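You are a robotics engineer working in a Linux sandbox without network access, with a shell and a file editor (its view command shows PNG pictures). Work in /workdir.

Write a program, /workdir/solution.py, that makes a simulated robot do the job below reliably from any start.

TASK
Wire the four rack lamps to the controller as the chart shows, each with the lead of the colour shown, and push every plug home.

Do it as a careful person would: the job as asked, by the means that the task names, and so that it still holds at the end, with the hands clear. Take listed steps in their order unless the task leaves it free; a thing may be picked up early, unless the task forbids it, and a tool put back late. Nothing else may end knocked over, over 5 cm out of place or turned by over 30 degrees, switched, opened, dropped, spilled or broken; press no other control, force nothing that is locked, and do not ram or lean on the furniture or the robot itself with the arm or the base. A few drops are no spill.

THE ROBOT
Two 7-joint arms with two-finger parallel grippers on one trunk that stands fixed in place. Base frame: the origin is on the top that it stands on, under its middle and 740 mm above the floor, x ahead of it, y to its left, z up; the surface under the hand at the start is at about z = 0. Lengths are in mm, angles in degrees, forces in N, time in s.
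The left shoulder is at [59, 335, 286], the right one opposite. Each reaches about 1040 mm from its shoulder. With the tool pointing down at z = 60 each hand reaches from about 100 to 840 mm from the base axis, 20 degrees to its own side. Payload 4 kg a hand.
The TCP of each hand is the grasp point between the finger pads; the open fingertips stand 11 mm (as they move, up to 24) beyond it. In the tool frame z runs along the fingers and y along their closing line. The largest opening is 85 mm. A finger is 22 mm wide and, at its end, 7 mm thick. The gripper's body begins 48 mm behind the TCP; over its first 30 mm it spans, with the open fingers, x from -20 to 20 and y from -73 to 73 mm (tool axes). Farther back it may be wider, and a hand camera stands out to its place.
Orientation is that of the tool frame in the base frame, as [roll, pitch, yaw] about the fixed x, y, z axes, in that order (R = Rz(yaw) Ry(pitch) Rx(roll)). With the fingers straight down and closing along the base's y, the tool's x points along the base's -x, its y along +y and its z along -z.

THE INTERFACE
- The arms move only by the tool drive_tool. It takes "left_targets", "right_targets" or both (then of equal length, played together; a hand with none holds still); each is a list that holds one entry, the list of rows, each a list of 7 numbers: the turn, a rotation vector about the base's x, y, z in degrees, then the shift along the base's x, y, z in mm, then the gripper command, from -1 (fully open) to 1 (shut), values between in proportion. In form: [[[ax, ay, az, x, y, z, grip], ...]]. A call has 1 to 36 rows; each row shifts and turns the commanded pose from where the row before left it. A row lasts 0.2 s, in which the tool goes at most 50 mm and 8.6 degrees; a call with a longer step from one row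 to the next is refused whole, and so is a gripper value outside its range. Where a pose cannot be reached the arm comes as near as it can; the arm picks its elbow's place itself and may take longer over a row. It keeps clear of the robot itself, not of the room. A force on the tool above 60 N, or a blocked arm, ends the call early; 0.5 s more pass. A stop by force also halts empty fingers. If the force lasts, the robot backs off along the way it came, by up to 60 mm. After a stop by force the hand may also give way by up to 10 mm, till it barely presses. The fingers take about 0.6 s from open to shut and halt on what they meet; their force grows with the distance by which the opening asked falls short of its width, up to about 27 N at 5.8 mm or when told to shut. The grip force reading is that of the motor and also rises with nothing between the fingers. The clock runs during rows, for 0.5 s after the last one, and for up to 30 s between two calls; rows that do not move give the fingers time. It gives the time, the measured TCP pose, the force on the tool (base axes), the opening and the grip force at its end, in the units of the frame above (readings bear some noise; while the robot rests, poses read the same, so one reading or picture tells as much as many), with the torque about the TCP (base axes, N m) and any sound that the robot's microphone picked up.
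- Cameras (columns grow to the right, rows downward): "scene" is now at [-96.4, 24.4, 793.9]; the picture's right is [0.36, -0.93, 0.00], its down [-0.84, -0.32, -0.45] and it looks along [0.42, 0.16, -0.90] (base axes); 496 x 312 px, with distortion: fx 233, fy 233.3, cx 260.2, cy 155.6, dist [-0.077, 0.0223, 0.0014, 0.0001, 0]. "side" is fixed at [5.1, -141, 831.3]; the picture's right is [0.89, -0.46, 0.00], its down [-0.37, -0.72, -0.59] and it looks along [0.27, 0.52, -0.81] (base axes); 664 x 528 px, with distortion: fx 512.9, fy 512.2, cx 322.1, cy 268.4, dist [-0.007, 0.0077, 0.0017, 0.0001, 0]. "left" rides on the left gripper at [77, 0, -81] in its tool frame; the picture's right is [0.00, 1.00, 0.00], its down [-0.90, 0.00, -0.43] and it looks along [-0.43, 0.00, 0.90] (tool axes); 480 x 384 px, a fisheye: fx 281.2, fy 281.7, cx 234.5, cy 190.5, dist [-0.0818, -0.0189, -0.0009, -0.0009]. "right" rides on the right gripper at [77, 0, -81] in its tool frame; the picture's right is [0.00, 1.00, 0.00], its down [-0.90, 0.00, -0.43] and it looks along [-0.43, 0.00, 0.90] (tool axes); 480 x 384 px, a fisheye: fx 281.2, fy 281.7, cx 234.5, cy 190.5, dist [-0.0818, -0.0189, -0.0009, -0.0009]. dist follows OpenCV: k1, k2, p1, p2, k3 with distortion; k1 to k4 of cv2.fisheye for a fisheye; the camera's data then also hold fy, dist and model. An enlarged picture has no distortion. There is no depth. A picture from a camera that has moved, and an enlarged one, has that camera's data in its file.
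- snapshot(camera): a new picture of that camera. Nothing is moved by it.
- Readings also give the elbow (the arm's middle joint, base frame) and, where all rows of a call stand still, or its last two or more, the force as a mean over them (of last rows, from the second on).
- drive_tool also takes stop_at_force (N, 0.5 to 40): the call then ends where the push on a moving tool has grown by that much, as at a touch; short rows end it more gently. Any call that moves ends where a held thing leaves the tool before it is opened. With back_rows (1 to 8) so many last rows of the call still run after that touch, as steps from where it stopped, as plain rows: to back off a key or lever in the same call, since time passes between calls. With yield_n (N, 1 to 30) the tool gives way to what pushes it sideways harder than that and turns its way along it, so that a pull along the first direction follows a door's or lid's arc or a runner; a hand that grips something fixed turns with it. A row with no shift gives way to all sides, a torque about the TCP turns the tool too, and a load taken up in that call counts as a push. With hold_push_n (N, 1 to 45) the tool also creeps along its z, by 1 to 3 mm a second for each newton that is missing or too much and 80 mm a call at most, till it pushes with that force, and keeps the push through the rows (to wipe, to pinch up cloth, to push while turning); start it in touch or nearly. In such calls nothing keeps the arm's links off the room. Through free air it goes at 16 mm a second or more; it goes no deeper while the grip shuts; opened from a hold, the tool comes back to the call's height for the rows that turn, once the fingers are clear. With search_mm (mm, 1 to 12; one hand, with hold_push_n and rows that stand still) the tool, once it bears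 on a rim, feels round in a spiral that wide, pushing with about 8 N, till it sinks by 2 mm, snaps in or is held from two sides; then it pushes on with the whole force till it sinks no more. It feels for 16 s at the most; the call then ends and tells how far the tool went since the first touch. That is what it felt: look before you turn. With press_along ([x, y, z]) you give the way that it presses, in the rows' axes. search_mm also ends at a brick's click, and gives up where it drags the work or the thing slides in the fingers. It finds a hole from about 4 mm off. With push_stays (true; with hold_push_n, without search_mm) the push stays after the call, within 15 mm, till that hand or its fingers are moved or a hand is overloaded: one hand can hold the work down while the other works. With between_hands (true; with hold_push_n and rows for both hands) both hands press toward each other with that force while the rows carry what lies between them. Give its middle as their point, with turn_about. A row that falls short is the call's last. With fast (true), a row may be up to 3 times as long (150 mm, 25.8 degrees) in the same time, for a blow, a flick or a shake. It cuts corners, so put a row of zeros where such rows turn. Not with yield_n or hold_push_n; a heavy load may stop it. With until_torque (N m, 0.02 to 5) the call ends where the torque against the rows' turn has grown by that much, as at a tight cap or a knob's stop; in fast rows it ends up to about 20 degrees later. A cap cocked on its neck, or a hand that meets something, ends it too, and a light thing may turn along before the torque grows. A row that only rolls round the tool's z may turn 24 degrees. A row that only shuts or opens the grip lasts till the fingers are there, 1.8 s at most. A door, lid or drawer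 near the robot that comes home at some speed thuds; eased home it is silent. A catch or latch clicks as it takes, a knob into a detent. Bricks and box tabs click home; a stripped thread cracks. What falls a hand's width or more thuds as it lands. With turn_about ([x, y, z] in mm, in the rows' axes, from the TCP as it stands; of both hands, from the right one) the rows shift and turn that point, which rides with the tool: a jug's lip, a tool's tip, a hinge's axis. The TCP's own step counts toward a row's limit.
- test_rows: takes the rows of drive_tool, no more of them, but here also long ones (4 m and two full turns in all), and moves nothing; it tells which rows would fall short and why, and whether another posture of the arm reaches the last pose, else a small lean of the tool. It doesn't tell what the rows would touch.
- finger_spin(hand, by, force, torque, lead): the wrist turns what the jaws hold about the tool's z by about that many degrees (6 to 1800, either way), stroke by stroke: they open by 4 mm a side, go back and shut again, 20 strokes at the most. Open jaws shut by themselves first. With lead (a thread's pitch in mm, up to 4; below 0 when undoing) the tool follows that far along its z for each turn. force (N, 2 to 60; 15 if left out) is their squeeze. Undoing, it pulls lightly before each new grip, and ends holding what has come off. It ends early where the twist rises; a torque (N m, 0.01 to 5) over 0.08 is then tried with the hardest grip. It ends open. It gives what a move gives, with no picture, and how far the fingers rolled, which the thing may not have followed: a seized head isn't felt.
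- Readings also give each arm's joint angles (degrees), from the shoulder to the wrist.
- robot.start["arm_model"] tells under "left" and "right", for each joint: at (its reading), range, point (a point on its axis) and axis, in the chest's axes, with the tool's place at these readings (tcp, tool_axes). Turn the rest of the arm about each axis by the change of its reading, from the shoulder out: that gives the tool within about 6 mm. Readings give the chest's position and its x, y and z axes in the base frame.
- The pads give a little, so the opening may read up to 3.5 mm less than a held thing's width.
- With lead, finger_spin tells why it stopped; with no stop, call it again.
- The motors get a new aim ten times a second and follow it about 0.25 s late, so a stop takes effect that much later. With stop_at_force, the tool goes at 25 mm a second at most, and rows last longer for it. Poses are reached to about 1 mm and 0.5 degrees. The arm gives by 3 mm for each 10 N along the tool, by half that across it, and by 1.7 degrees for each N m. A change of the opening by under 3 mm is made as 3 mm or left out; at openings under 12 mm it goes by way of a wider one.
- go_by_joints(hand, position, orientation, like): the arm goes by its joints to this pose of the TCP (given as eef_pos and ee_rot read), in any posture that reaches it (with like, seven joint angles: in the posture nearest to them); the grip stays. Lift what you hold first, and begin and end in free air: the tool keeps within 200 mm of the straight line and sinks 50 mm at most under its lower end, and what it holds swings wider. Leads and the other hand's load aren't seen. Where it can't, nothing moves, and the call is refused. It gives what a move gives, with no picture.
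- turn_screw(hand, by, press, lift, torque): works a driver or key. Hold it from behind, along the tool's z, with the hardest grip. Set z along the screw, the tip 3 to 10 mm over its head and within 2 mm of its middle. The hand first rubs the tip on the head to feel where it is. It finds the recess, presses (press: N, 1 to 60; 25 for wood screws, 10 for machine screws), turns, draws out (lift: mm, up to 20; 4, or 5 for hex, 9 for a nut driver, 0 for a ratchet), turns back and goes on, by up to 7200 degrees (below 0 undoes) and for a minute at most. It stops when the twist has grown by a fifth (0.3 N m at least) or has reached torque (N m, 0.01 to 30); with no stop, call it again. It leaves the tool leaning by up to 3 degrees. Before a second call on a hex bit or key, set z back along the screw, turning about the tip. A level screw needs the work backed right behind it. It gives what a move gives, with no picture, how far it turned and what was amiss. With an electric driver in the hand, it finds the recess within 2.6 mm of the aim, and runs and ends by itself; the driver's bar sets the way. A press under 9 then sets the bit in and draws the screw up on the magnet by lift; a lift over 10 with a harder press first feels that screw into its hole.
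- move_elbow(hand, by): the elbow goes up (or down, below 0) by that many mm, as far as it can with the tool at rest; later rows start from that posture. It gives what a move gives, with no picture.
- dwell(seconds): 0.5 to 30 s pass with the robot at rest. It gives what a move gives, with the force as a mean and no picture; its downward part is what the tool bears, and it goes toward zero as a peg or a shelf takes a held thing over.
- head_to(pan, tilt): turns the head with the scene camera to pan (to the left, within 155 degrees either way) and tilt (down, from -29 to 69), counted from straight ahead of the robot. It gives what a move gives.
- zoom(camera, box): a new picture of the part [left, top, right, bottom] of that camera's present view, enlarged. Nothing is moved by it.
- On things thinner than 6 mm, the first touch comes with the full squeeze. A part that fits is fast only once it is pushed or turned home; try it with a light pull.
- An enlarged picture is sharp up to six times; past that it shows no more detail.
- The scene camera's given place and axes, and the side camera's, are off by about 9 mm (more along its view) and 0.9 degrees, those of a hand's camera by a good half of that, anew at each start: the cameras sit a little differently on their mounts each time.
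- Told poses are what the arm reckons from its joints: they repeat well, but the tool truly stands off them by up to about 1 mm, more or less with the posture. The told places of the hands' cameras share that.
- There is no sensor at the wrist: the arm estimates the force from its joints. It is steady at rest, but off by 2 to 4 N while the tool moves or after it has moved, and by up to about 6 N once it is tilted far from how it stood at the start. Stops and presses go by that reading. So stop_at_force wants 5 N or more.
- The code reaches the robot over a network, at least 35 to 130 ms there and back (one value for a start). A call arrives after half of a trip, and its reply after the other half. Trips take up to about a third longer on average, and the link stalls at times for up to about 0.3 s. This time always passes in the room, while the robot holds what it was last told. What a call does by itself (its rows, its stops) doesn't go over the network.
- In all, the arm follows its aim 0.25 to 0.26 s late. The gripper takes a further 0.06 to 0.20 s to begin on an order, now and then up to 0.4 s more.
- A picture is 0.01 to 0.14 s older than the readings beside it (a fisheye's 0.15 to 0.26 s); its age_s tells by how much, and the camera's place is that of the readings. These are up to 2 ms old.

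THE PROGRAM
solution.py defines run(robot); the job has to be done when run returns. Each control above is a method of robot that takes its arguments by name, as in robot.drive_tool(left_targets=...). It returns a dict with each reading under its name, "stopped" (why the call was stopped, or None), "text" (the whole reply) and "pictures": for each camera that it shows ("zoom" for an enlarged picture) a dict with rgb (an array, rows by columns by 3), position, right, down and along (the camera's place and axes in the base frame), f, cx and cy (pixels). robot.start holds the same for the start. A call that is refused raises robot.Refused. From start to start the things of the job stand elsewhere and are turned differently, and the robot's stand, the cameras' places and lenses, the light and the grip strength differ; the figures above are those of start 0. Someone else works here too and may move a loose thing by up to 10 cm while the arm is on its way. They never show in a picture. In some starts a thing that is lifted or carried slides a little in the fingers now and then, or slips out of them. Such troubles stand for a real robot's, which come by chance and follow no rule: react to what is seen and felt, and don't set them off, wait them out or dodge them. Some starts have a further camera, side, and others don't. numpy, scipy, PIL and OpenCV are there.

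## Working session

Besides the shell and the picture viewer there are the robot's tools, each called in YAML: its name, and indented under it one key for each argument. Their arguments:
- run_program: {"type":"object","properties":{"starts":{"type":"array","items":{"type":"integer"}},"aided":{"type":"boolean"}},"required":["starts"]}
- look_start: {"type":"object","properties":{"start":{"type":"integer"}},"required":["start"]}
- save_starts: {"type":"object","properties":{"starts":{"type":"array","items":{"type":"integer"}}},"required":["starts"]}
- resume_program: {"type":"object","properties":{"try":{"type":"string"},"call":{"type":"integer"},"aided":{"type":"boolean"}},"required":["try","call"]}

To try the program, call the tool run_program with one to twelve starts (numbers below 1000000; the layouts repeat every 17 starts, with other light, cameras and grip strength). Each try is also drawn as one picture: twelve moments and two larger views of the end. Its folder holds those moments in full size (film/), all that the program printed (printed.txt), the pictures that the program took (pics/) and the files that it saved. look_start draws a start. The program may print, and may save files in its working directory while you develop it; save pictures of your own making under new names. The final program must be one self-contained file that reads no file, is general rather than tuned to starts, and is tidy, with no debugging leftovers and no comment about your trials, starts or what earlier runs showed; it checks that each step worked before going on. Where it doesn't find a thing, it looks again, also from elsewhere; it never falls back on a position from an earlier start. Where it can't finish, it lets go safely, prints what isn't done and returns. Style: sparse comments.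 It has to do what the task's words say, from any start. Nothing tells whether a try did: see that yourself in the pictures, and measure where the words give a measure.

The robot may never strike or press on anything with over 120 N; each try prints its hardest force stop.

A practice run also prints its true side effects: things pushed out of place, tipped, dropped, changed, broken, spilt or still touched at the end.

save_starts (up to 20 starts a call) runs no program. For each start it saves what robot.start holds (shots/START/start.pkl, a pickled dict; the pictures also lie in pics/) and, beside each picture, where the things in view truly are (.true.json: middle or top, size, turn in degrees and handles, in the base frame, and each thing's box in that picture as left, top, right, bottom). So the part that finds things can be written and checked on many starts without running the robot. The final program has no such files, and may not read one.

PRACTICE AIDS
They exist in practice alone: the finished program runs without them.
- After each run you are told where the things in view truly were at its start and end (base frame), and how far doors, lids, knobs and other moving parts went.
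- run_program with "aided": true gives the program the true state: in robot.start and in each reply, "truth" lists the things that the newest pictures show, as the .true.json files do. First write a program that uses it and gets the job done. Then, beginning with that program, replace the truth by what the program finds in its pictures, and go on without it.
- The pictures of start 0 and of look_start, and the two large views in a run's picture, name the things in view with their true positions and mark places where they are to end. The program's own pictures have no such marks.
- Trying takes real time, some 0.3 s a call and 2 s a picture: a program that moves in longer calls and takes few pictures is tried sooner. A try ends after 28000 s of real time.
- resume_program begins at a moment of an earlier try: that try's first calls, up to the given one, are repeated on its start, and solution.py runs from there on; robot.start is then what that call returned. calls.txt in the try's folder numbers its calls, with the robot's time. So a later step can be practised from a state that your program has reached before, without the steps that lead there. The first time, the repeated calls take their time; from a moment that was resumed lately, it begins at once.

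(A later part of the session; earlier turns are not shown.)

```bash
cd /workdir; cat src/f_grasp.py src/g_plan.py
```

```text
# ---------------------------------------------------------------- grasps

# Where a plug can be gripped: how far ahead of the body's middle, its width there, and the cost.
GRIP_PLACES = [(-5, BODY[1], 0.0), (-9, BODY[1], 0.3), (0, BODY[1], 0.5), (-13, BODY[1], 1.5),
               (8, BODY[1], 1.5), (-18, BODY[1], 2.5), (17, BODY[1], 2.5), (27, NOSE[1], 3.0)]
OPENINGS = (31, 24, 20, 16)
ATTITUDES = [(tilt, lean, hand_axes(0, tilt, lean))
             for tilt in (12, 6, 22, 32, -5, -20) for lean in (0, -7, 7, -14, 14, -21, 21)]
FINGERTIP = 24.2
DEEPEST = 27.5
ON_EDGE = (BODY[1] + BODY[2]) / 2  # a grip narrower than this is on a plug that lies on its side


@dataclass
class Grasp:
    hand: Pose
    held: Pose  # the pose in the hand of the plug, or of the cord where it is pinched
    width: float
    opening: float
    cost: float
    behind: float = 0.0
    covered: bool = False

    @property
    def thing(self):
        return self.hand @ self.held

    @property
    def depth(self):
        """How far beyond the TCP the held thing's axis passes between the fingers."""
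        axis = self.held.R[:, 0]
        return self.held.p[2] - self.held.p[0] * axis[2] / axis[0]

    @property
    def approach(self):
        """Where the hand looks from, where it lines up, and where it grips."""
        near = self.hand.shifted(-self.hand.R[:, 2] * 32)
        return [near.shifted(33 * UP), near, self.hand]

    def upright_at(self, pose):
        """The hand, fingers straight down, that has the held thing at this place and heading."""
        R = hand_axes(pose.heading - heading_of(FINGERS_DOWN @ self.held.R[:, 0]))
        return Pose(pose.p - R @ self.held.p, R)


def plug_in_hand(along, tilt, depth):
    R = hand_axes(0, tilt)
    return Pose(np.array([along, 0, 0]) - R[:, 2] * depth, R).inverse()


def patch(xs, ys, z=0.0):
    return np.array([(x, y, z) for x in xs for y in ys], float)


def tip_drop(R, opening):
    """How far the lowest corner of the fingertips lies under the TCP."""
    return FINGERTIP * -R[2, 2] + 11 * abs(R[2, 0]) + (opening / 2 + 7) * abs(R[2, 1])


def swept(frame, width, opening):
    """Points on the bench that the fingers come down on, or close over."""
    beside = np.arange(width / 2 + 2, opening / 2 + 7.6, 1.0)
    return frame.to_world(patch(np.arange(-12, 12.1, 1.5), np.r_[beside, -beside])) * [1, 1, 0] + 4 * UP


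def fits(room, grasp, boxes):
    """Whether the open hand gets to the grasp clear of the room and of the boxes."""
    points = np.vstack([grasp.hand.shifted(-grasp.hand.R[:, 2] * back).to_world(hand_outline(grasp.opening))
                        for back in (0, 10, 22, 40)])
    return all(box_distance(points, *box).min() > 1 for box in boxes) and room.clearance(points) > 2.5


def crossings(plug, sight):
    """Where along the plug other leads' cords run over it."""
    others = np.max([share for colour, share in sight.shares.items() if colour != plug.colour], axis=0)
    along = np.arange(-TAIL, TIP, 1.0)
    top = plug.pose.to_world(patch(along, np.arange(-3, 3.1, 1.5), 8)).reshape(len(along), -1, 3)
    return along[(sight.read(others, top) > 0.3).mean(axis=1) > 0.3]


def body_grasps(room, plug, sight, boxes, pluggable_only):
    """Ways to take a plug by its sides, the best first."""
    clutter = sight.leads * ~(silhouette(sight.view, plug.pose, 2.0) & (sight.shares[plug.colour] > 0.1))
    crossed, options = crossings(plug, sight), []
    for (along, width, awkward), opening in itertools.product(GRIP_PLACES, OPENINGS):
        pluggable = -15 < along <= 0 and not np.any(crossed > along)
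        if np.any(np.abs(crossed - along) < 12) or opening < width + 4 or pluggable_only and not pluggable:
            continue
        middle = plug.pose.ahead(along)
        tips = middle.to_world(patch((-10, 0, 10), np.outer((-1, 1), opening / 2 + np.array([0, 7])).ravel(), -1))
        if room.clearance(tips, boxes) < 0.5:
            continue
        cords = min((sight.read(clutter, swept(middle, width, opening)) > 0.3).mean() / 0.04, 1.0)
        for (tilt, lean, attitude), floor in itertools.product(ATTITUDES, (1.5, 5.2)):
            R = plug.pose.R @ attitude
            depth = max(18.5, (floor - 0.08 * abs(lean) + tip_drop(R, opening) - middle.p[2]) / -R[2, 2])
            cost = awkward + ((31 - opening) / 9) ** 2 + abs(tilt - 12) / 8 + (lean / 10) ** 2
            cost += max(depth - 21, 0) ** 2 / 8 + cords * (2 if floor > 5 else 14)
            if depth < DEEPEST - 0.5 - (BODY[1] - width):
                hand = Pose(middle.p - R[:, 2] * depth, R)
                options.append((cost, along, tilt, lean, depth, hand, width, opening, pluggable))
    taken = set()
    for cost, along, tilt, lean, depth, hand, width, opening, pluggable in sorted(options, key=lambda o: o[0]):
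        kind = (tilt, lean, 0 if pluggable else along)
        if kind not in taken:
            grasp = Grasp(hand, plug_in_hand(along, tilt, depth), width, opening, cost, covered=len(crossed) > 0)
            if fits(room, grasp, boxes):
                taken.add(kind)
                yield grasp


def pinches(room, sight, frame, behind, boxes):
    """The best ways to pinch a cord at a frame, for either heading of the hand and several tilts."""
    costs = {opening: 2 + (20 - opening) / 6 + 100 * (sight.read(sight.leads, swept(frame, 6.5, opening)) > 0.3).mean()
             for opening in (20, 11)}
    for backwards, tilt in itertools.product((0, 180), (0, 15, 25)):
        options = []
        for (opening, cost), lean in itertools.product(costs.items(), (0, -9, 9)):
            R = hand_axes(frame.heading + backwards, tilt, lean)
            hand = Pose(frame.p - R[:, 2] * (tip_drop(R, 6) - frame.p[2]) / -R[2, 2], R)
            cost += (tilt / 14) ** 2 + abs(lean) / 4
            options.append(Grasp(hand, hand.inverse() @ frame, 2 * CORD_RADIUS, opening, cost, behind))
        options.sort(key=lambda grasp: grasp.cost)
        yield from itertools.islice((grasp for grasp in options if fits(room, grasp, boxes)), 1)
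# ---------------------------------------------------------------- planning

@dataclass
class Plan:
    """An arm takes a plug or its cord through the goals: into a socket, or to a better place."""
    cost: float
    plug: Plug
    arm: Arm
    grasp: Grasp
    goals: list
    socket: Socket = None

    @property
    def hoists(self):
        return self.goals[0].p[2] > TRAVEL_HEIGHT


class Planner(Station):
    """Finds the loose plugs and decides what to do with them."""

    def __init__(self, robot):
        super().__init__(robot)
        self.plugs, self.sights = [], []
        self.tried, self.ghosts, self.on_edge = [], [], []
        self.steps, self.hoists, self.rolls = (collections.Counter() for _ in range(3))
        self.uppermost = None

    def open_sockets(self, colour):
        return [s for s in self.sockets if s.colour == colour and not s.plugged]

    def loose_plugs(self, colour):
        return [p for p in self.plugs if p.colour == colour]

    def sight(self, arm, points):
        if arm.side not in self.bench:
            self.bench[arm.side] = bench_colour(next(View(picture) for a, picture, _, _ in self.sightings if a is arm))
        return Sight(arm.look(points), self.bench[arm.side])

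    def add_sight(self, sight):
        for socket in self.sockets:
            if socket.plugged:
                sight.hide(socket.colour, socket.home)
        self.sights.append(sight)

    def best_sight(self, points):
        return next((s for s in self.sights[::-1] if s.view.sees(points).all()), self.sights[0])

    def obstacles(self, near, but=None):
        """Boxes round the plugs near a place, and round the cords that stand out from the sockets."""
        boxes = [box for p in self.plugs if p is not but and p.score for box in p.boxes()]
        boxes += [(s.home.ahead(-20), np.array([34.0, 8.5, 8.0])) for s in self.sockets if s.plugged]
        return [box for box in boxes if np.linalg.norm(box[0].p - near) < 130]

    # ---- finding

    def find_plugs(self):
        room = self.room
        self.sights, self.plugs = [], []
        view = self.head.top_view((room.front - 400, room.middle - 480), (room.front + 60, room.middle + 480))
        self.add_sight(Sight(view, self.bench["head"]))
        for colour in filter(self.open_sockets, COLOURS):
            found = [p for p in self.sights[0].plugs(colour) if room.clearance(p.pose.p[None]) > 0
                     and (p.score > 0.75 or not is_among(p.pose.p, self.ghosts, 12))]
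            self.plugs += found[:len(self.open_sockets(colour))]
        log("PLUGS", [(p.colour[0], *desc(p.pose)[[0, 1, 3]].round().astype(int).tolist(), round(p.score, 2)) for p in self.plugs])  #D

    def look_again(self, colour):
        """Looks with the head turned. Failing that, takes the place where the cord leads out of sight for the plug."""
        self.head.turn_to(0.7 * heading_of([450, self.room.middle]) + (-1) ** self.steps[colour] * 20, 66)
        self.find_plugs()
        self.face_bench()
        if not self.loose_plugs(colour):
            self.follow_to_end(colour)

    def follow_to_end(self, colour):
        taken = [s.home.p for s in self.sockets if s.colour == colour and s.plugged]
        ends = self.sights[0].cord_ends(colour, self.steps[colour])
        if not ends:
            raise Trouble(f"the {colour} lead is not to be seen")
        end = max(ends, key=lambda end: sum(np.linalg.norm(end.p - place) for place in taken))
        self.plugs.append(Plug(colour, end.ahead(TAIL), 0.0))

    def look_closer(self, plan):
        """Looks at what is to be gripped with the hand's camera. Tells whether it is there."""
        plug, thing = plan.plug, plan.grasp.thing
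        sight = self.sight(plan.arm, box_corners(Pose(thing.p, plan.arm.aim.R), [55, 55, 0]))
        self.add_sight(sight)
        for other in sorted(self.plugs, key=lambda p: p is not plug):
            if sight.view.sees(box_corners(other.pose, [TAIL, 10, 0])).all():
                pose = sight.locate(other, 9, 24) or other is plug and sight.locate(other, 22, 180)
                if pose and (other is plug or np.linalg.norm(pose.p - plug.pose.p) > 11):
                    other.pose, other.score = pose, 1.0
                elif other is plug:
                    self.ghosts.append(plug.pose.p)
                    plug.score = 0.0
        self.plugs = [p for p in self.plugs if p is plug or np.linalg.norm(p.pose.p - plug.pose.p) > 11]
        if plan.grasp.behind:
            return plug.score == 1 or sight.centre_on_cord(plug.colour, thing, 8.0)[1] > 0.45
        return plug.score > 0

    # ---- which lead

    def next_lead(self):
        """A lead that is begun comes first; then one that leaves the robot's middle free, lies on top, and in front."""
        top, fixed = self.sights[0], self.fixed_leads()

        def urgency(colour):
            sockets, others = self.open_sockets(colour), set(COLOURS) - {colour}
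            inwards = sum(s.pose.p[1] - self.room.middle for s in sockets) * self.room.middle < 0
            cuts = top.pieces(colour, fixed - {colour}) - top.pieces(colour, others)
            front = np.mean([p.pose.p[0] for p in self.loose_plugs(colour)] or [self.room.front])
            return self.steps[colour] // 8, len(sockets), colour != self.uppermost, inwards, cuts, front

        return min(filter(self.open_sockets, COLOURS), key=urgency)

    def fixed_leads(self):
        return {s.colour for s in self.sockets if s.plugged}

    def plan(self, colour):
        """A lead under fixed cords is hoisted onto them first, or it would link with them on its way."""
        may_hoist = colour not in self.fixed_leads() and colour != self.uppermost and self.hoists[colour] < 3
        if may_hoist and self.sights[0].touches(colour, self.fixed_leads()):
            planners = [self.plan_hoisting, self.plan_plugging, self.plan_moving]
        else:
            planners = [self.plan_plugging, *[self.plan_hoisting] * may_hoist, self.plan_moving]
        plan = next(filter(None, (planner(colour) for planner in planners)), None)
        if not plan:
            self.follow_to_end(colour)
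            plan = self.plan_moving(colour)
        if not plan:
            raise Trouble(f"the {colour} lead cannot be taken anywhere")
        log("PLAN", colour, plan.socket or ("hoist" if plan.hoists else "move"), plan.arm.side, "cost %.1f %.1f" % (plan.cost, plan.grasp.cost), "behind", round(plan.grasp.behind), "held", plan.grasp.held.p.round(), "open", plan.grasp.opening, desc(plan.grasp.hand).round(), "" if plan.socket else desc(plan.goals[plan.hoists - 1].ahead(plan.grasp.behind * (not plan.hoists))).round())  #D
        return plan

    # ---- grasps

    def side_grasps(self, plug, pluggable_only, count):
        sight = self.best_sight(box_corners(plug.pose, [TAIL, 20, 0]))
        grasps = body_grasps(self.room, plug, sight, self.obstacles(plug.pose.p, plug), pluggable_only)
        return list(itertools.islice(grasps, count if plug.score else 0))

    def pinches_at(self, colour, frame, behind):
        sight = self.best_sight(box_corners(frame, [16, 20, 0]))
        frame, seen = sight.centre_on_cord(colour, frame, 3.0 if sight is self.sights[0] else 8.0)
        return list(pinches(self.room, sight, frame, behind, self.obstacles(frame.p))) if seen > 0.45 else []

    def cord_grasps(self, plug, length):
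        frames = self.best_sight(box_corners(plug.tail.ahead(-10), [14, 10, 0])).follow_cord(plug.colour, plug.tail, 19)
        frames += self.sights[0].follow_cord(plug.colour, frames[-1], length - TAIL - 12)[1:]
        return [grasp for k in range(2, len(frames), 2)
                for grasp in self.pinches_at(plug.colour, frames[k], TAIL + k * CORD_STEP)]

    def bight_grasps(self, colour):
        """Pinches of a lead where it is farthest from its plugs."""
        top, grasps = self.sights[0], []
        points = top.cord_points(colour)
        points = points[self.room.clearance(points[:, None]) > 10]
        behind = np.min([np.linalg.norm(points - p.pose.p, axis=1) for p in self.loose_plugs(colour)], axis=0)
        left = (behind > max(behind.max(initial=0) - 90, 120)) & (behind < LEAD_LENGTH / 2 + 60)
        while left.any():
            k = np.argmax(behind * left)
            left &= np.linalg.norm(points - points[k], axis=1) > 12
            grasps += self.pinches_at(colour, top.frame_on_cord(colour, points[k]), min(behind[k], LEAD_LENGTH / 2))
        return grasps

    def effort(self, arm, grasp):
        """The cost of a grasp for an arm: more where one was tried already, less where the hand hovers."""
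        distances = np.linalg.norm(np.reshape(self.tried, (-1, 3)) - grasp.thing.p, axis=1)
        travel = 0 if arm.is_at(grasp.approach[0], 16, 16) else 2 if arm in self.working else 3
        return grasp.cost + 6 * np.exp(-(distances / 18) ** 2).sum() + travel

    # ---- ways

    def carry_way(self, arm, grasp, goals):
        """The hand's way from a grasp: out, up, across to the held thing's first goal, and through the others."""
        back = -45 * direction(grasp.thing.heading)
        out = grasp.hand.shifted(-grasp.hand.R[:, 2] * 18)
        if grasp.covered and self.room.clearance(out.shifted(back).to_world(hand_outline(15))) > 5:
            out = grasp.hand.shifted(back + 5 * UP)
        thing, height = out @ grasp.held, goals[0].p[2]
        ahead = self.room.front - thing.p[0]
        ahead = np.clip(ahead, 85, 130) if height > TRAVEL_HEIGHT else max(ahead, 62)
        lifted = Pose(np.array([self.room.front - ahead, thing.p[1], height]), thing.R)
        up = grasp.upright_at(lifted) if arm.spans([grasp.upright_at(lifted)], 20) else lifted @ grasp.held.inverse()
        return [out, up, grasp.upright_at(goals[0])] + [goal @ grasp.held.inverse() for goal in goals[1:]]

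    def whole_way(self, plan):
        return plan.grasp.approach + self.carry_way(plan.arm, plan.grasp, plan.goals)

    def is_clear(self, way, opening=15):
        points = [pose.to_world(hand_outline(opening)) for pose in between(way[0], way[1:], 25.0, 15.0)]
        return self.room.clearance(np.vstack(points)) > 2.5

    def can_go_on(self, arm, way):
        """The cost of the way from where the arm now hovers, if it is near."""
        near = arm.is_at(way[0], 70, 45) and self.is_clear([arm.aim, way[0]], arm.opening)
        return arm.way_cost(way) if near else NO_WAY

    def choose(self, options, limit):
        """The option that costs least, with the arm's strain counted in."""
        best, tests = None, 0
        for plan in sorted(options, key=lambda option: option.cost):
            if plan.cost > limit - 1 or tests > 40:
                break
            way = self.whole_way(plan)
            if plan.arm.spans(way) and self.is_clear(way[3:]):
                tests += 1
                strain = self.can_go_on(plan.arm, way)
                if strain > 8:
                    strain = min(strain, plan.arm.least_cost(way) + 2)
                if plan.cost + strain < limit:
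                    plan.cost = limit = plan.cost + strain
                    best = plan
        return best

    # ---- into a socket

    def sockets_for(self, plug):
        """The left half of a lead goes to the left socket, which leaves the cord untwisted."""
        sockets = self.open_sockets(plug.colour)
        others = [p for p in self.loose_plugs(plug.colour) if p is not plug and p.score]
        if len(sockets) < 2 or not others:
            return sockets
        return sockets[:1] if self.sights[0].is_left_of(plug, others[0]) else sockets[1:]

    def plan_plugging(self, colour):
        pairs = [(plug, socket) for plug in self.loose_plugs(colour) for socket in self.sockets_for(plug)
                 if not is_among(plug.pose.p, self.on_edge, 25)]
        best = None
        for plug, socket in pairs:
            goals = [socket.plug_at(-35).at_height(CARRY_HEIGHT), socket.plug_at(-14), socket.home]
            options = [Plan(self.effort(arm, grasp) + 6 * socket.framed * (len(pairs) > 1), plug, arm, grasp, goals, socket)
                       for grasp in self.side_grasps(plug, True, 20) for arm in self.arms]
            best = self.choose(options, best.cost if best else 26) or best
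        return best

    # ---- to a better place

    def open_places(self, colour, headings, nearest):
        """Places on the bench, with headings, from which a hand can take a plug to a socket."""
        places = patch(np.arange(nearest, self.room.front - 94, 16.0), self.room.middle + np.arange(-330, 331, 16.0), BODY[2] / 2)
        headings = np.repeat(headings, len(places))
        places = np.tile(places, (len(headings) // len(places), 1))
        held, wrists = plug_in_hand(-5, 6, 20).inverse(), places + HAND_LENGTH * UP
        reached = [arm.reaches(wrists, 30) & arm.reaches(wrists - 55 * direction(headings), 10) for arm in self.arms]
        good = np.ones(len(places), bool)
        for socket in self.open_sockets(colour):
            good &= np.any([r & arm.spans([socket.home @ held]) for r, arm in zip(reached, self.arms)], axis=0)
        return places[good], headings[good]

    def plan_moving(self, colour):
        options = []
        for plug in self.loose_plugs(colour):
            if is_among(plug.pose.p, self.on_edge, 25):
                options += self.moves(plug, self.cord_grasps(plug, 56), ROLL * (-1) ** self.rolls[colour], -10)
                options += self.moves(plug, self.cord_grasps(plug, 56), -ROLL * (-1) ** self.rolls[colour], -6)
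            options += self.moves(plug, self.side_grasps(plug, False, 40) + self.cord_grasps(plug, 340))
        return self.choose(options, 90)

    def moves(self, plug, grasps, roll=0.0, extra=0.0):
        options = []
        for arm in self.arms:
            costs = [(self.effort(arm, g) + g.behind / 30 + extra, g) for g in grasps if arm.spans(g.approach)]
            options += [Plan(cost + more, plug, arm, grasp, goals) for cost, grasp in sorted(costs, key=lambda c: c[0])[:30]
                        for more, goals in self.destinations(arm, plug, grasp, roll, 5 if roll else 2)]
        return options

    def destinations(self, arm, plug, grasp, roll, count):
        """Goals that leave a plug in the open, rolled over by so much, with their costs."""
        start, dragged = grasp.thing, grasp.behind > STIFF_LENGTH
        places, headings = self.open_places(plug.colour, start.heading + np.array([0] if dragged else range(-80, 81, 20)), 150)
        if dragged:
            headings = heading_of(plug.pose.p - places)
        ways, distance = direction(headings), np.linalg.norm(places - plug.pose.p, axis=1)
        ends = places - ways * grasp.behind
        cost = 45 * self.sights[0].crowding(plug.colour, 0.5, places[:, None] + ways[:, None] * np.array([[-25], [0], [20]]))
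        cost += distance / 70 + np.abs(wrap(headings - start.heading)) / 45 + np.abs(wrap(headings)) / 60
        for other in self.loose_plugs(plug.colour):
            cost += 6 * np.exp(-(np.linalg.norm(places - other.pose.p, axis=1) / 80) ** 2) * (other is not plug)
        for spot in self.tried:
            cost += 3 * np.exp(-(np.linalg.norm(places - spot, axis=1) / 40) ** 2)
        wrists = ends + HAND_LENGTH * (np.cos(np.radians(roll)) * UP + np.sin(np.radians(roll)) * np.cross(ways, UP))
        good = (distance > 55 * (roll == 0)) & (ends[:, 0] > 120) & (ends[:, 0] < self.room.front - 70)
        good &= arm.reaches(wrists) & (wrists[:, 0] > 120) & (wrists[:, 0] < self.room.front)
        for socket in self.sockets:
            if socket.colour == plug.colour and socket.plugged:
                good &= np.linalg.norm(ends - socket.home.p, axis=1) < LEAD_LENGTH - 160 - grasp.behind
        found = []
        for k in cheapest(cost, good, places, count):
            end = Pose(ends[k], axes(headings[k], 0, roll)).at_height(min(start.p[2], BODY[2] / 2) + 2)
            if roll:
                end = end.shifted(UP * (12 - (end @ grasp.held.inverse()).to_world(hand_outline(6))[:, 2].min()))
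            found.append((cost[k], [Pose(end.p, axes(end.heading)).at_height(28 if dragged else 60), end]))
        return found

    def plan_hoisting(self, colour):
        plug, options = self.loose_plugs(colour)[0], []
        grasps = self.bight_grasps(colour)
        for arm in self.arms:
            costs = [(self.effort(arm, g) + (LEAD_LENGTH / 2 - g.behind) / 8, g) for g in grasps if arm.spans(g.approach)]
            options += [Plan(cost + more, plug, arm, grasp, goals) for cost, grasp in sorted(costs, key=lambda c: c[0])[:16]
                        for more, goals in self.landings(arm, colour, grasp, 3)]
        return self.choose(options, 70)

    def landings(self, arm, colour, grasp, count):
        """Goals that lift a lead clear by its bight and lay it down with both plugs in the open, with their costs."""
        start, span = grasp.thing, LEAD_LENGTH / 2 - 25
        height = min(LEAD_LENGTH - grasp.behind + 30, 410)
        heading = heading_of(np.mean([p.pose.p for p in self.loose_plugs(colour)], axis=0) - start.p)
        places, headings = self.open_places(colour, heading + np.arange(-160, 161, 20), 200)
        ways, turns = direction(headings), wrap(headings - heading)
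        ends = places - span * ways
        around = patch((-40, 0, 40), (-40, 0, 40))
        cost = 70 * self.sights[0].crowding(colour, 0.0, places[:, None] + around)
        cost += np.abs(turns) / 40 + np.abs(wrap(headings)) / 40 + np.abs(places[:, 0] - self.room.front + 135) / 25
        cost += np.abs(places[:, 1] - np.mean([s.pose.p[1] for s in self.open_sockets(colour)])) / 60
        good = (ends[:, 0] > 130) & (ends[:, 0] < self.room.front - 75)
        good &= arm.reaches(ends + (HAND_LENGTH + 15) * UP) & arm.reaches(places + 20 * ways + (HAND_LENGTH + height + 15) * UP)
        arc = ((20, height), (-70, 270), (-180, 150), (-span, 25))
        return [(cost[k], [grasp.upright_at(Pose(places[k] + along * ways[k], axes(start.heading + turns[k])).at_height(z))
                           @ grasp.held for along, z in arc]) for k in cheapest(cost, good, np.hstack([places, ends]), count)]
```

```bash
cd /workdir; cat src/h_job.py src/z_dev.py
```

```text
# ---------------------------------------------------------------- the job

class Job(Planner):
    def __init__(self, robot):
        super().__init__(robot)
        self.misfits, self.undone = collections.Counter(), collections.Counter()
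        self.in_doubt = False

    def wire(self):
        for _ in range(60):
            try:
                if self.in_doubt or self.link.heard["pop"] or all(s.plugged for s in self.sockets):
                    self.check_all()
                    if all(s.plugged for s in self.sockets):
                        return
                self.work_on_next_lead()
            except Trouble as trouble:
                print(f"Trying again: {trouble}.")
                self.let_go()

    def work_on_next_lead(self):
        self.use()
        self.find_plugs()
        colour = self.next_lead()
        self.steps[colour] += 1
        log("LEAD", colour, self.steps[colour])  #D
        if self.steps[colour] > 6 and colour in self.fixed_leads() and self.undone[colour] < 2:
            return self.start_afresh(colour)
        if not self.loose_plugs(colour):
            self.look_again(colour)
        plan = self.approach(self.plan(colour))
        self.tried.append(plan.grasp.thing.p)
        self.grip(plan.arm, plan.grasp)
        if plan.hoists or colour != self.uppermost:
            self.uppermost = None
        if plan.socket:
            self.connect(plan)
        else:
            self.relocate(plan)

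    # ---- taking and moving

    def approach(self, plan):
        """Hovers over the grasp and plans anew from a close look, till the plan holds."""
        colour = plan.plug.colour
        for _ in range(5):
            arm, way = plan.arm, self.whole_way(plan)
            self.use(arm)
            arm.opening = plan.grasp.opening
            if self.can_go_on(arm, way) < 12:
                arm.go(way[0], rest=2)
            else:
                arm.travel(way)
            if not self.look_closer(plan) and self.steps[colour] % 3:
                raise Trouble(f"the {colour} lead is not where it was")
            plan = self.plan(colour)
            way = self.whole_way(plan)
            looked = self.best_sight(box_corners(plan.grasp.thing, [16, 20, 0])) is self.sights[-1]
            if looked and plan.arm is arm and arm.is_at(way[0], 16, 16) and self.can_go_on(arm, way) < 30:
                return plan
        self.tried.append(plan.grasp.thing.p)
        raise Trouble(f"no grasp of the {colour} lead stands up to a close look")

    def grip(self, arm, grasp):
        """Goes down and shuts the fingers, and notes where the thing then is between them."""
        thing = grasp.thing
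        arm.opening = grasp.opening
        arm.settle(grasp.approach[1])
        if not arm.move(grasp.hand, step=4, stop_at_force=9):
            arm.move(arm.aim.shifted(-arm.aim.R[:, 2] * 1.5))
        if grasp.depth + arm.pose.to_local(grasp.hand.p)[2] > DEEPEST + 1.5:
            raise Trouble("the fingers met something on their way down")
        arm.set_gap(0)
        log("  grip gap", arm.gap, self.link.state[arm.side + "_finger_force"], (arm.pose.to_local(thing.p) - grasp.held.p).round(1))  #D
        if not max(grasp.width - 4, 0.7) < arm.gap < grasp.width + 2.3:
            arm.set_gap(max(grasp.opening, arm.gap + 4))
            raise Trouble("the fingers did not close on what they should")
        grasp.hand, grasp.held = arm.pose, Pose(arm.pose.to_local(thing.p) * [1, 0, 1], grasp.held.R)

    def carry(self, arm, targets):
        """Moves what the hand holds, and goes back a little if the lead pulls."""
        arm.go(targets[0], step=12.0)
        poses, reached = between(arm.aim, targets[1:], 8.0, 7.0), 0
        for _ in range(8):
            done = arm.play(poses[reached:], stop_at_force=7)
            if arm.gap < 0.7:
                raise Trouble("the lead slipped out of the fingers")
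            if done:
                return
            reached = int(np.argmin([np.linalg.norm(pose.p - arm.aim.p) for pose in poses]))
            if np.linalg.norm(arm.force) > 6.5:
                break
        arm.play(poses[max(reached - 8, 0):reached][::-1])
        raise Trouble("the lead caught on something")

    def lay_down(self, arm, target):
        arm.move(target, step=5.0, stop_at_force=8)
        arm.set_gap(max(arm.gap + 11, 20))
        arm.rise()

    def relocate(self, plan):
        colour, way = plan.plug.colour, self.carry_way(plan.arm, plan.grasp, plan.goals)
        self.hoists[colour] += plan.hoists
        self.carry(plan.arm, way[:-1])
        self.lay_down(plan.arm, way[-1])
        if plan.hoists:
            self.uppermost = colour
        if is_among(plan.plug.pose.p, self.on_edge, 25):
            self.rolls[colour] += 1
            self.on_edge = []

    def set_aside(self, arm, plug, grasp):
        """Draws the held plug back from its socket and lays it where it can be gripped afresh."""
        if arm.opening == 0 and arm.move(arm.aim.shifted(-35 * self.boxes[2].pose.R[:, 0]), step=5.0, stop_at_force=25):
            grasp.hand, grasp.covered = arm.aim, False
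            plug.pose = grasp.thing
            for _, (over, end) in self.destinations(arm, plug, grasp, 0.0, 4):
                way = self.carry_way(arm, grasp, [over.at_height(CARRY_HEIGHT), end])
                if arm.way_cost(way) < NO_WAY / 2:
                    self.carry(arm, way[:-1])
                    plug.pose = end
                    return self.lay_down(arm, way[-1])
        self.let_go()

    def let_go(self):
        """Lays down whatever a hand holds and lifts the hand clear."""
        for arm in self.working:
            with contextlib.suppress(Trouble):
                if arm.opening == 0 and arm.gap > 0.7:
                    place = np.array([min(arm.aim.p[0], self.room.front - 90), arm.aim.p[1], arm.aim.p[2]])
                    low = Pose(place, arm.aim.R).at_height(tip_drop(arm.aim.R, 26) + 4)
                    if arm.move(Pose(place, arm.aim.R), stop_at_force=10) and arm.way_cost([low]) < NO_WAY / 2:
                        arm.move(low, stop_at_force=8)
                if arm.opening == 0:
                    arm.set_gap(26)
                arm.rise()

    # ---- plugging in

    def connect(self, plan):
        arm, socket, colour = plan.arm, plan.socket, plan.plug.colour
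        if arm.gap < ON_EDGE and self.rolls[colour] % 3 < 2:
            self.on_edge.append(plan.plug.pose.p)
            arm.set_gap(plan.grasp.opening)
            raise Trouble(f"the {colour} plug lies on its side")
        self.carry(arm, self.carry_way(plan.arm, plan.grasp, plan.goals)[:-1])
        try:
            self.plug_in(arm, socket, plan.grasp.held)
        except Trouble:
            if arm.gap < 0.7:
                socket.plugged = self.in_doubt = True
            else:
                self.set_aside(arm, plan.plug, plan.grasp)
            if self.misfits[colour] >= 2:
                self.misfits[colour] = self.rolls[colour] = 0
                self.on_edge.append(plan.plug.pose.p)
            raise
        self.steps[colour] = self.rolls[colour] = self.misfits[colour] = 0
        self.tried, self.on_edge = [], []
        self.release(arm)
        self.check(arm, socket)

    def plug_in(self, arm, socket, gripped):
        for higher in (0, 2.5, -2.5):
            held, mouth = self.line_up(arm, socket, gripped)
            mouth = mouth.shifted(higher * UP)
            arm.settle(mouth.ahead(-3 - TIP) @ held.inverse())
            if self.push_home(arm, mouth, held):
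                socket.plugged = True
                return
        self.misfits[socket.colour] += 1
        raise Trouble(f"the {socket.colour} plug does not go into {socket}")

    def release(self, arm):
        arm.set_gap(31)
        arm.go(arm.aim.shifted(-arm.aim.R[:, 2] * 40), rest=2)

    def line_up(self, arm, socket, gripped):
        """Brings the held plug before the socket and looks. Gives its pose in the hand and the mouth's pose."""
        arm.go(socket.plug_at(-11) @ gripped.inverse(), step=4.0, rest=2)
        expected = arm.pose @ gripped
        sight = self.sight(arm, np.vstack([box_corners(expected, [36, 14, 10]), box_corners(socket.pose, [0, 16, 14])]))
        tries = [fit_plug(sight.view, sight.shares[socket.colour], expected, [2.5, 0.8, 2, 0.05, 6, 0.3],
                          expected @ Pose(np.array([0, 0, -sunk]), axes(0, 3 * sunk)), gripped=True) for sunk in (0, 4)]
        pose, support = tries[tries[1][1] > tries[0][1] + 0.03]
        slide = expected.inverse() @ pose
        log("  held", desc(slide), round(support, 2), "gap", arm.gap)  #D
        mouth, pixel = socket.pose, sight_socket(sight.view, socket.pose, socket.framed, (3, 3))
        if pixel is not None:
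            ray = sight.view.rays(pixel)
            mouth = Pose(sight.view.pose.p + ray * ((mouth.p - sight.view.pose.p) @ ray), mouth.R)
        log("  mouth", pixel is not None, (mouth.p - socket.pose.p).round(2))  #D
        held = gripped @ slide
        home = mouth.ahead(NOSE[0] - TIP) @ held.inverse()
        if (support < 0.55 or np.linalg.norm(slide.p) > 6 or abs(slide.pitch) > 16
                or self.room.clearance(home.to_world(hand_outline(15))) < 0.5):
            raise Trouble(f"the {socket.colour} plug has slid in the fingers")
        return held, mouth

    def push_home(self, arm, mouth, held, latched=False):
        """Wiggles the plug in till it snaps, giving way to side forces, and seats it firmly. Tells whether it is home."""
        def hand_at(depth, aside=(0, 0), rock=(0, 0)):
            return (mouth @ Pose(np.r_[depth - 3, aside], axes(*rock))).ahead(3 - TIP) @ held.inverse()

        def measured_depth():
            return mouth.to_local((arm.pose @ held).ahead(TIP).p)[0]

        rest, snaps, depth = arm.force, self.link.heard["snap"], measured_depth()
        asked, aside, stalls, push = depth + 6, np.zeros(2), 0, 0.0
        circle = np.array([(1, 0), (0, 1), (-1, 0), (0, -1), (0, 0)])
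        while asked < 40 and (push < 16 if latched else stalls < 6):
            shake = 1.5 + 0.4 * stalls if depth < 4 else 0.7
            rock = np.array([1.5 + 0.3 * stalls, 3.0 + 1.2 * stalls]) * (depth > 4 or stalls > 2)
            wiggle = [hand_at(asked, aside + shake * c, rock * c) for c in circle for _ in range(1 + (stalls > 0))]
            arm.play(wiggle[-1:] * 2 if latched else wiggle)
            if arm.gap < 0.7:
                raise Trouble("the plug slipped out of the fingers")
            force = (arm.force - rest) @ mouth.R
            push, depth = -force[0], measured_depth()
            latched = latched or self.link.heard["snap"] > snaps
            wanted = 8 + 1.5 * stalls if depth < 2.5 else 19 + 1.5 * stalls
            stalls += push > wanted - 3
            asked += np.clip((wanted - push) / 1.4, -4, 4)
            aside = np.clip(aside + 0.3 * force[1:], -5, 5)
            log("    push", round(depth, 1), force.round(0), stalls, latched)  #D
        arm.move(hand_at(depth + 1, aside / 2), step=4.0)
        return latched or depth > NOSE[0] + 1

    # ---- checking

    def shortfall(self, arm, socket):
        """How far the plug in a socket stands out from home, or None if there is no plug."""
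        sight = self.sight(arm, box_corners(socket.home, [36, 20, 15]))
        share = sight.shares[socket.colour]
        tries = [fit_plug(sight.view, share, socket.home, [8, 0.7, 0.3, 1, 1.2, 2], socket.plug_at(depth))
                 for depth in (NOSE[0], 8.0, 3.0)]
        pose, support = max(tries, key=lambda t: t[1])
        filled = (sight.read(share, socket.home.to_world(patch(range(-14, 1, 2), range(-6, 7, 2), BODY[2] / 2))) > 0.4).mean()
        log("  check", socket, desc(socket.home.inverse() @ pose), round(support, 2), round(filled, 2))  #D
        if support > 0.35 and filled > 0.25:
            return -socket.home.to_local(pose.p)[0]
        return 3.0 if filled > 0.6 else None

    def grip_in_socket(self, arm, socket, short):
        held = plug_in_hand(-7, 8, 20)
        grasp = Grasp(socket.home.ahead(-short) @ held.inverse(), held, BODY[1], 31, 0.0)
        self.grip(arm, grasp)
        return grasp

    def check(self, arm, socket):
        """Looks whether a socket's plug sits right against the face, and pushes it again if it does not."""
        self.in_doubt, was_in_doubt = True, self.in_doubt
        short = self.shortfall(arm, socket)
        for tolerance in (1.8, 3.5):
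            if short is not None and short > tolerance:
                grasp = self.grip_in_socket(arm, socket, short)
                self.push_home(arm, socket.pose, grasp.held, latched=short < 3.5)
                self.release(arm)
                short = self.shortfall(arm, socket)
        socket.plugged = short is not None and short < 3.5
        if short is not None and not socket.plugged:
            self.set_aside(arm, Plug(socket.colour, socket.home, 1.0), self.grip_in_socket(arm, socket, short))
        self.in_doubt = was_in_doubt
        arm.rise()

    def visit(self, socket):
        """Brings a hand over a socket's plug."""
        way = [socket.home @ plug_in_hand(-7, 8, 60).inverse(), socket.plug_at(-22) @ plug_in_hand(-7, 8, 20).inverse()]
        arm = min(self.arms, key=lambda a: a.least_cost(way) + (0 if a in self.working else 5))
        self.use(arm)
        arm.opening = 31
        arm.travel(way)
        return arm

    def check_all(self):
        """Looks at every plug once more, as later work may have pulled at it."""
        self.in_doubt, self.link.heard["pop"] = True, 0
        for socket in self.sockets[::-1]:
            if socket.plugged:
                self.check(self.visit(socket), socket)
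        self.in_doubt = False

    def start_afresh(self, colour):
        """Unplugs a lead whose other end will not come, so that it can be lifted clear."""
        socket = next(s for s in self.sockets if s.colour == colour and s.plugged)
        self.undone[colour] += 1
        arm = self.visit(socket)
        grasp = self.grip_in_socket(arm, socket, 0.0)
        self.steps[colour], self.hoists[colour], self.uppermost = 0, 0, None
        self.in_doubt = True
        self.set_aside(arm, Plug(colour, socket.home, 1.0), grasp)

    def finish(self):
        self.let_go()
        with contextlib.suppress(Trouble):
            self.use()
        for socket in self.sockets:
            if not socket.plugged:
                print(f"Not done: no {socket.colour or 'matching'} plug is home in {socket}.")


def run(robot):
    job = Job(robot)
    try:
        job.survey()
        log("SURVEY", [(s.colour[0], *s.pose.p.round(1).tolist()) for s in job.sockets], [a.mount_error.round(1) for a in job.arms])  #D
        job.wire()
    except Trouble as trouble:
        print(f"The job is not done: {trouble}.")
    job.finish()

# ---- DEV
import pickle as _pk, time as _tm, os as _os
np.set_printoptions(precision=2, suppress=True, linewidth=250)
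def desc(p): return np.r_[p.p, Rotation.from_matrix(p.R).as_euler('ZYX', degrees=True)].round(1)
def log(*a):
    with open('log.txt', 'a') as f: print(*a, file=f)
_print = print
def print(*a, **k):
    if 'file' not in k: return log('>>>', *a)
    _print(*a, **k)
_call = Link.call
_LOG = []
def _dev_call(self, name, **a):
    t = _tm.time()
    try:
        r = _call(self, name, **a)
    except Exception as e:
        log('      REFUSED', name, str(e)[:200]); raise
    n = len(_LOG) + 1
    if r.get('clock', 0) > 1600: raise RuntimeError('dev time cap')
    _LOG.append(name)
    if name in ('drive_tool', 'go_by_joints'):
        h = a.get('hand') or ('left' if 'left_targets' in a else 'right')
        extra = [l[:130] for l in r['text'].split('\n') if not l.startswith(('left_', 'right_', 'chest', 'head', 'clock')) and 'allow a turn' not in l and 'stops so far' not in l]
        log('      #%d %s %s t=%.0f' % (n, name[:2], h[0], r['clock']), r[h + '_eef_pos'], [round(v) for v in r[h + '_ee_rot']], 'F', r[h + '_force'], 'g', r[h + '_finger_gap'], 'q', [round(v) for v in r[h + '_joint angles']], ('!! ' + str(extra)) if extra else '')
    elif r.get('pictures'):
        for c, p in r['pictures'].items():
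            with open('p%03d.pkl' % n, 'wb') as f:
                q = dict(p); q['rgb'] = cv2.imencode('.png', p['rgb'][..., ::-1])[1]
                J = _JOB[0]
                err = {'scene': J.head.mount_error, **{x.side: x.mount_error for x in J.arms}}[a.get('camera', 'scene')]
                _pk.dump(dict(picture=q, camera=a.get('camera'), truth=r.get('truth'), err=err, bench=J.bench, state={k: v for k, v in self.state.items() if k not in ('pictures', 'text', 'truth')}), f)
        log('      #%d %s %s' % (n, name, a.get('camera')), p['rgb'].shape[:2], round(p['f']))
    return r
Link.call = _dev_call
_JOB = []
_init = Job.__init__
def _dev_init(self, robot):
    _JOB.append(self); _init(self, robot)
Job.__init__ = _dev_init
```

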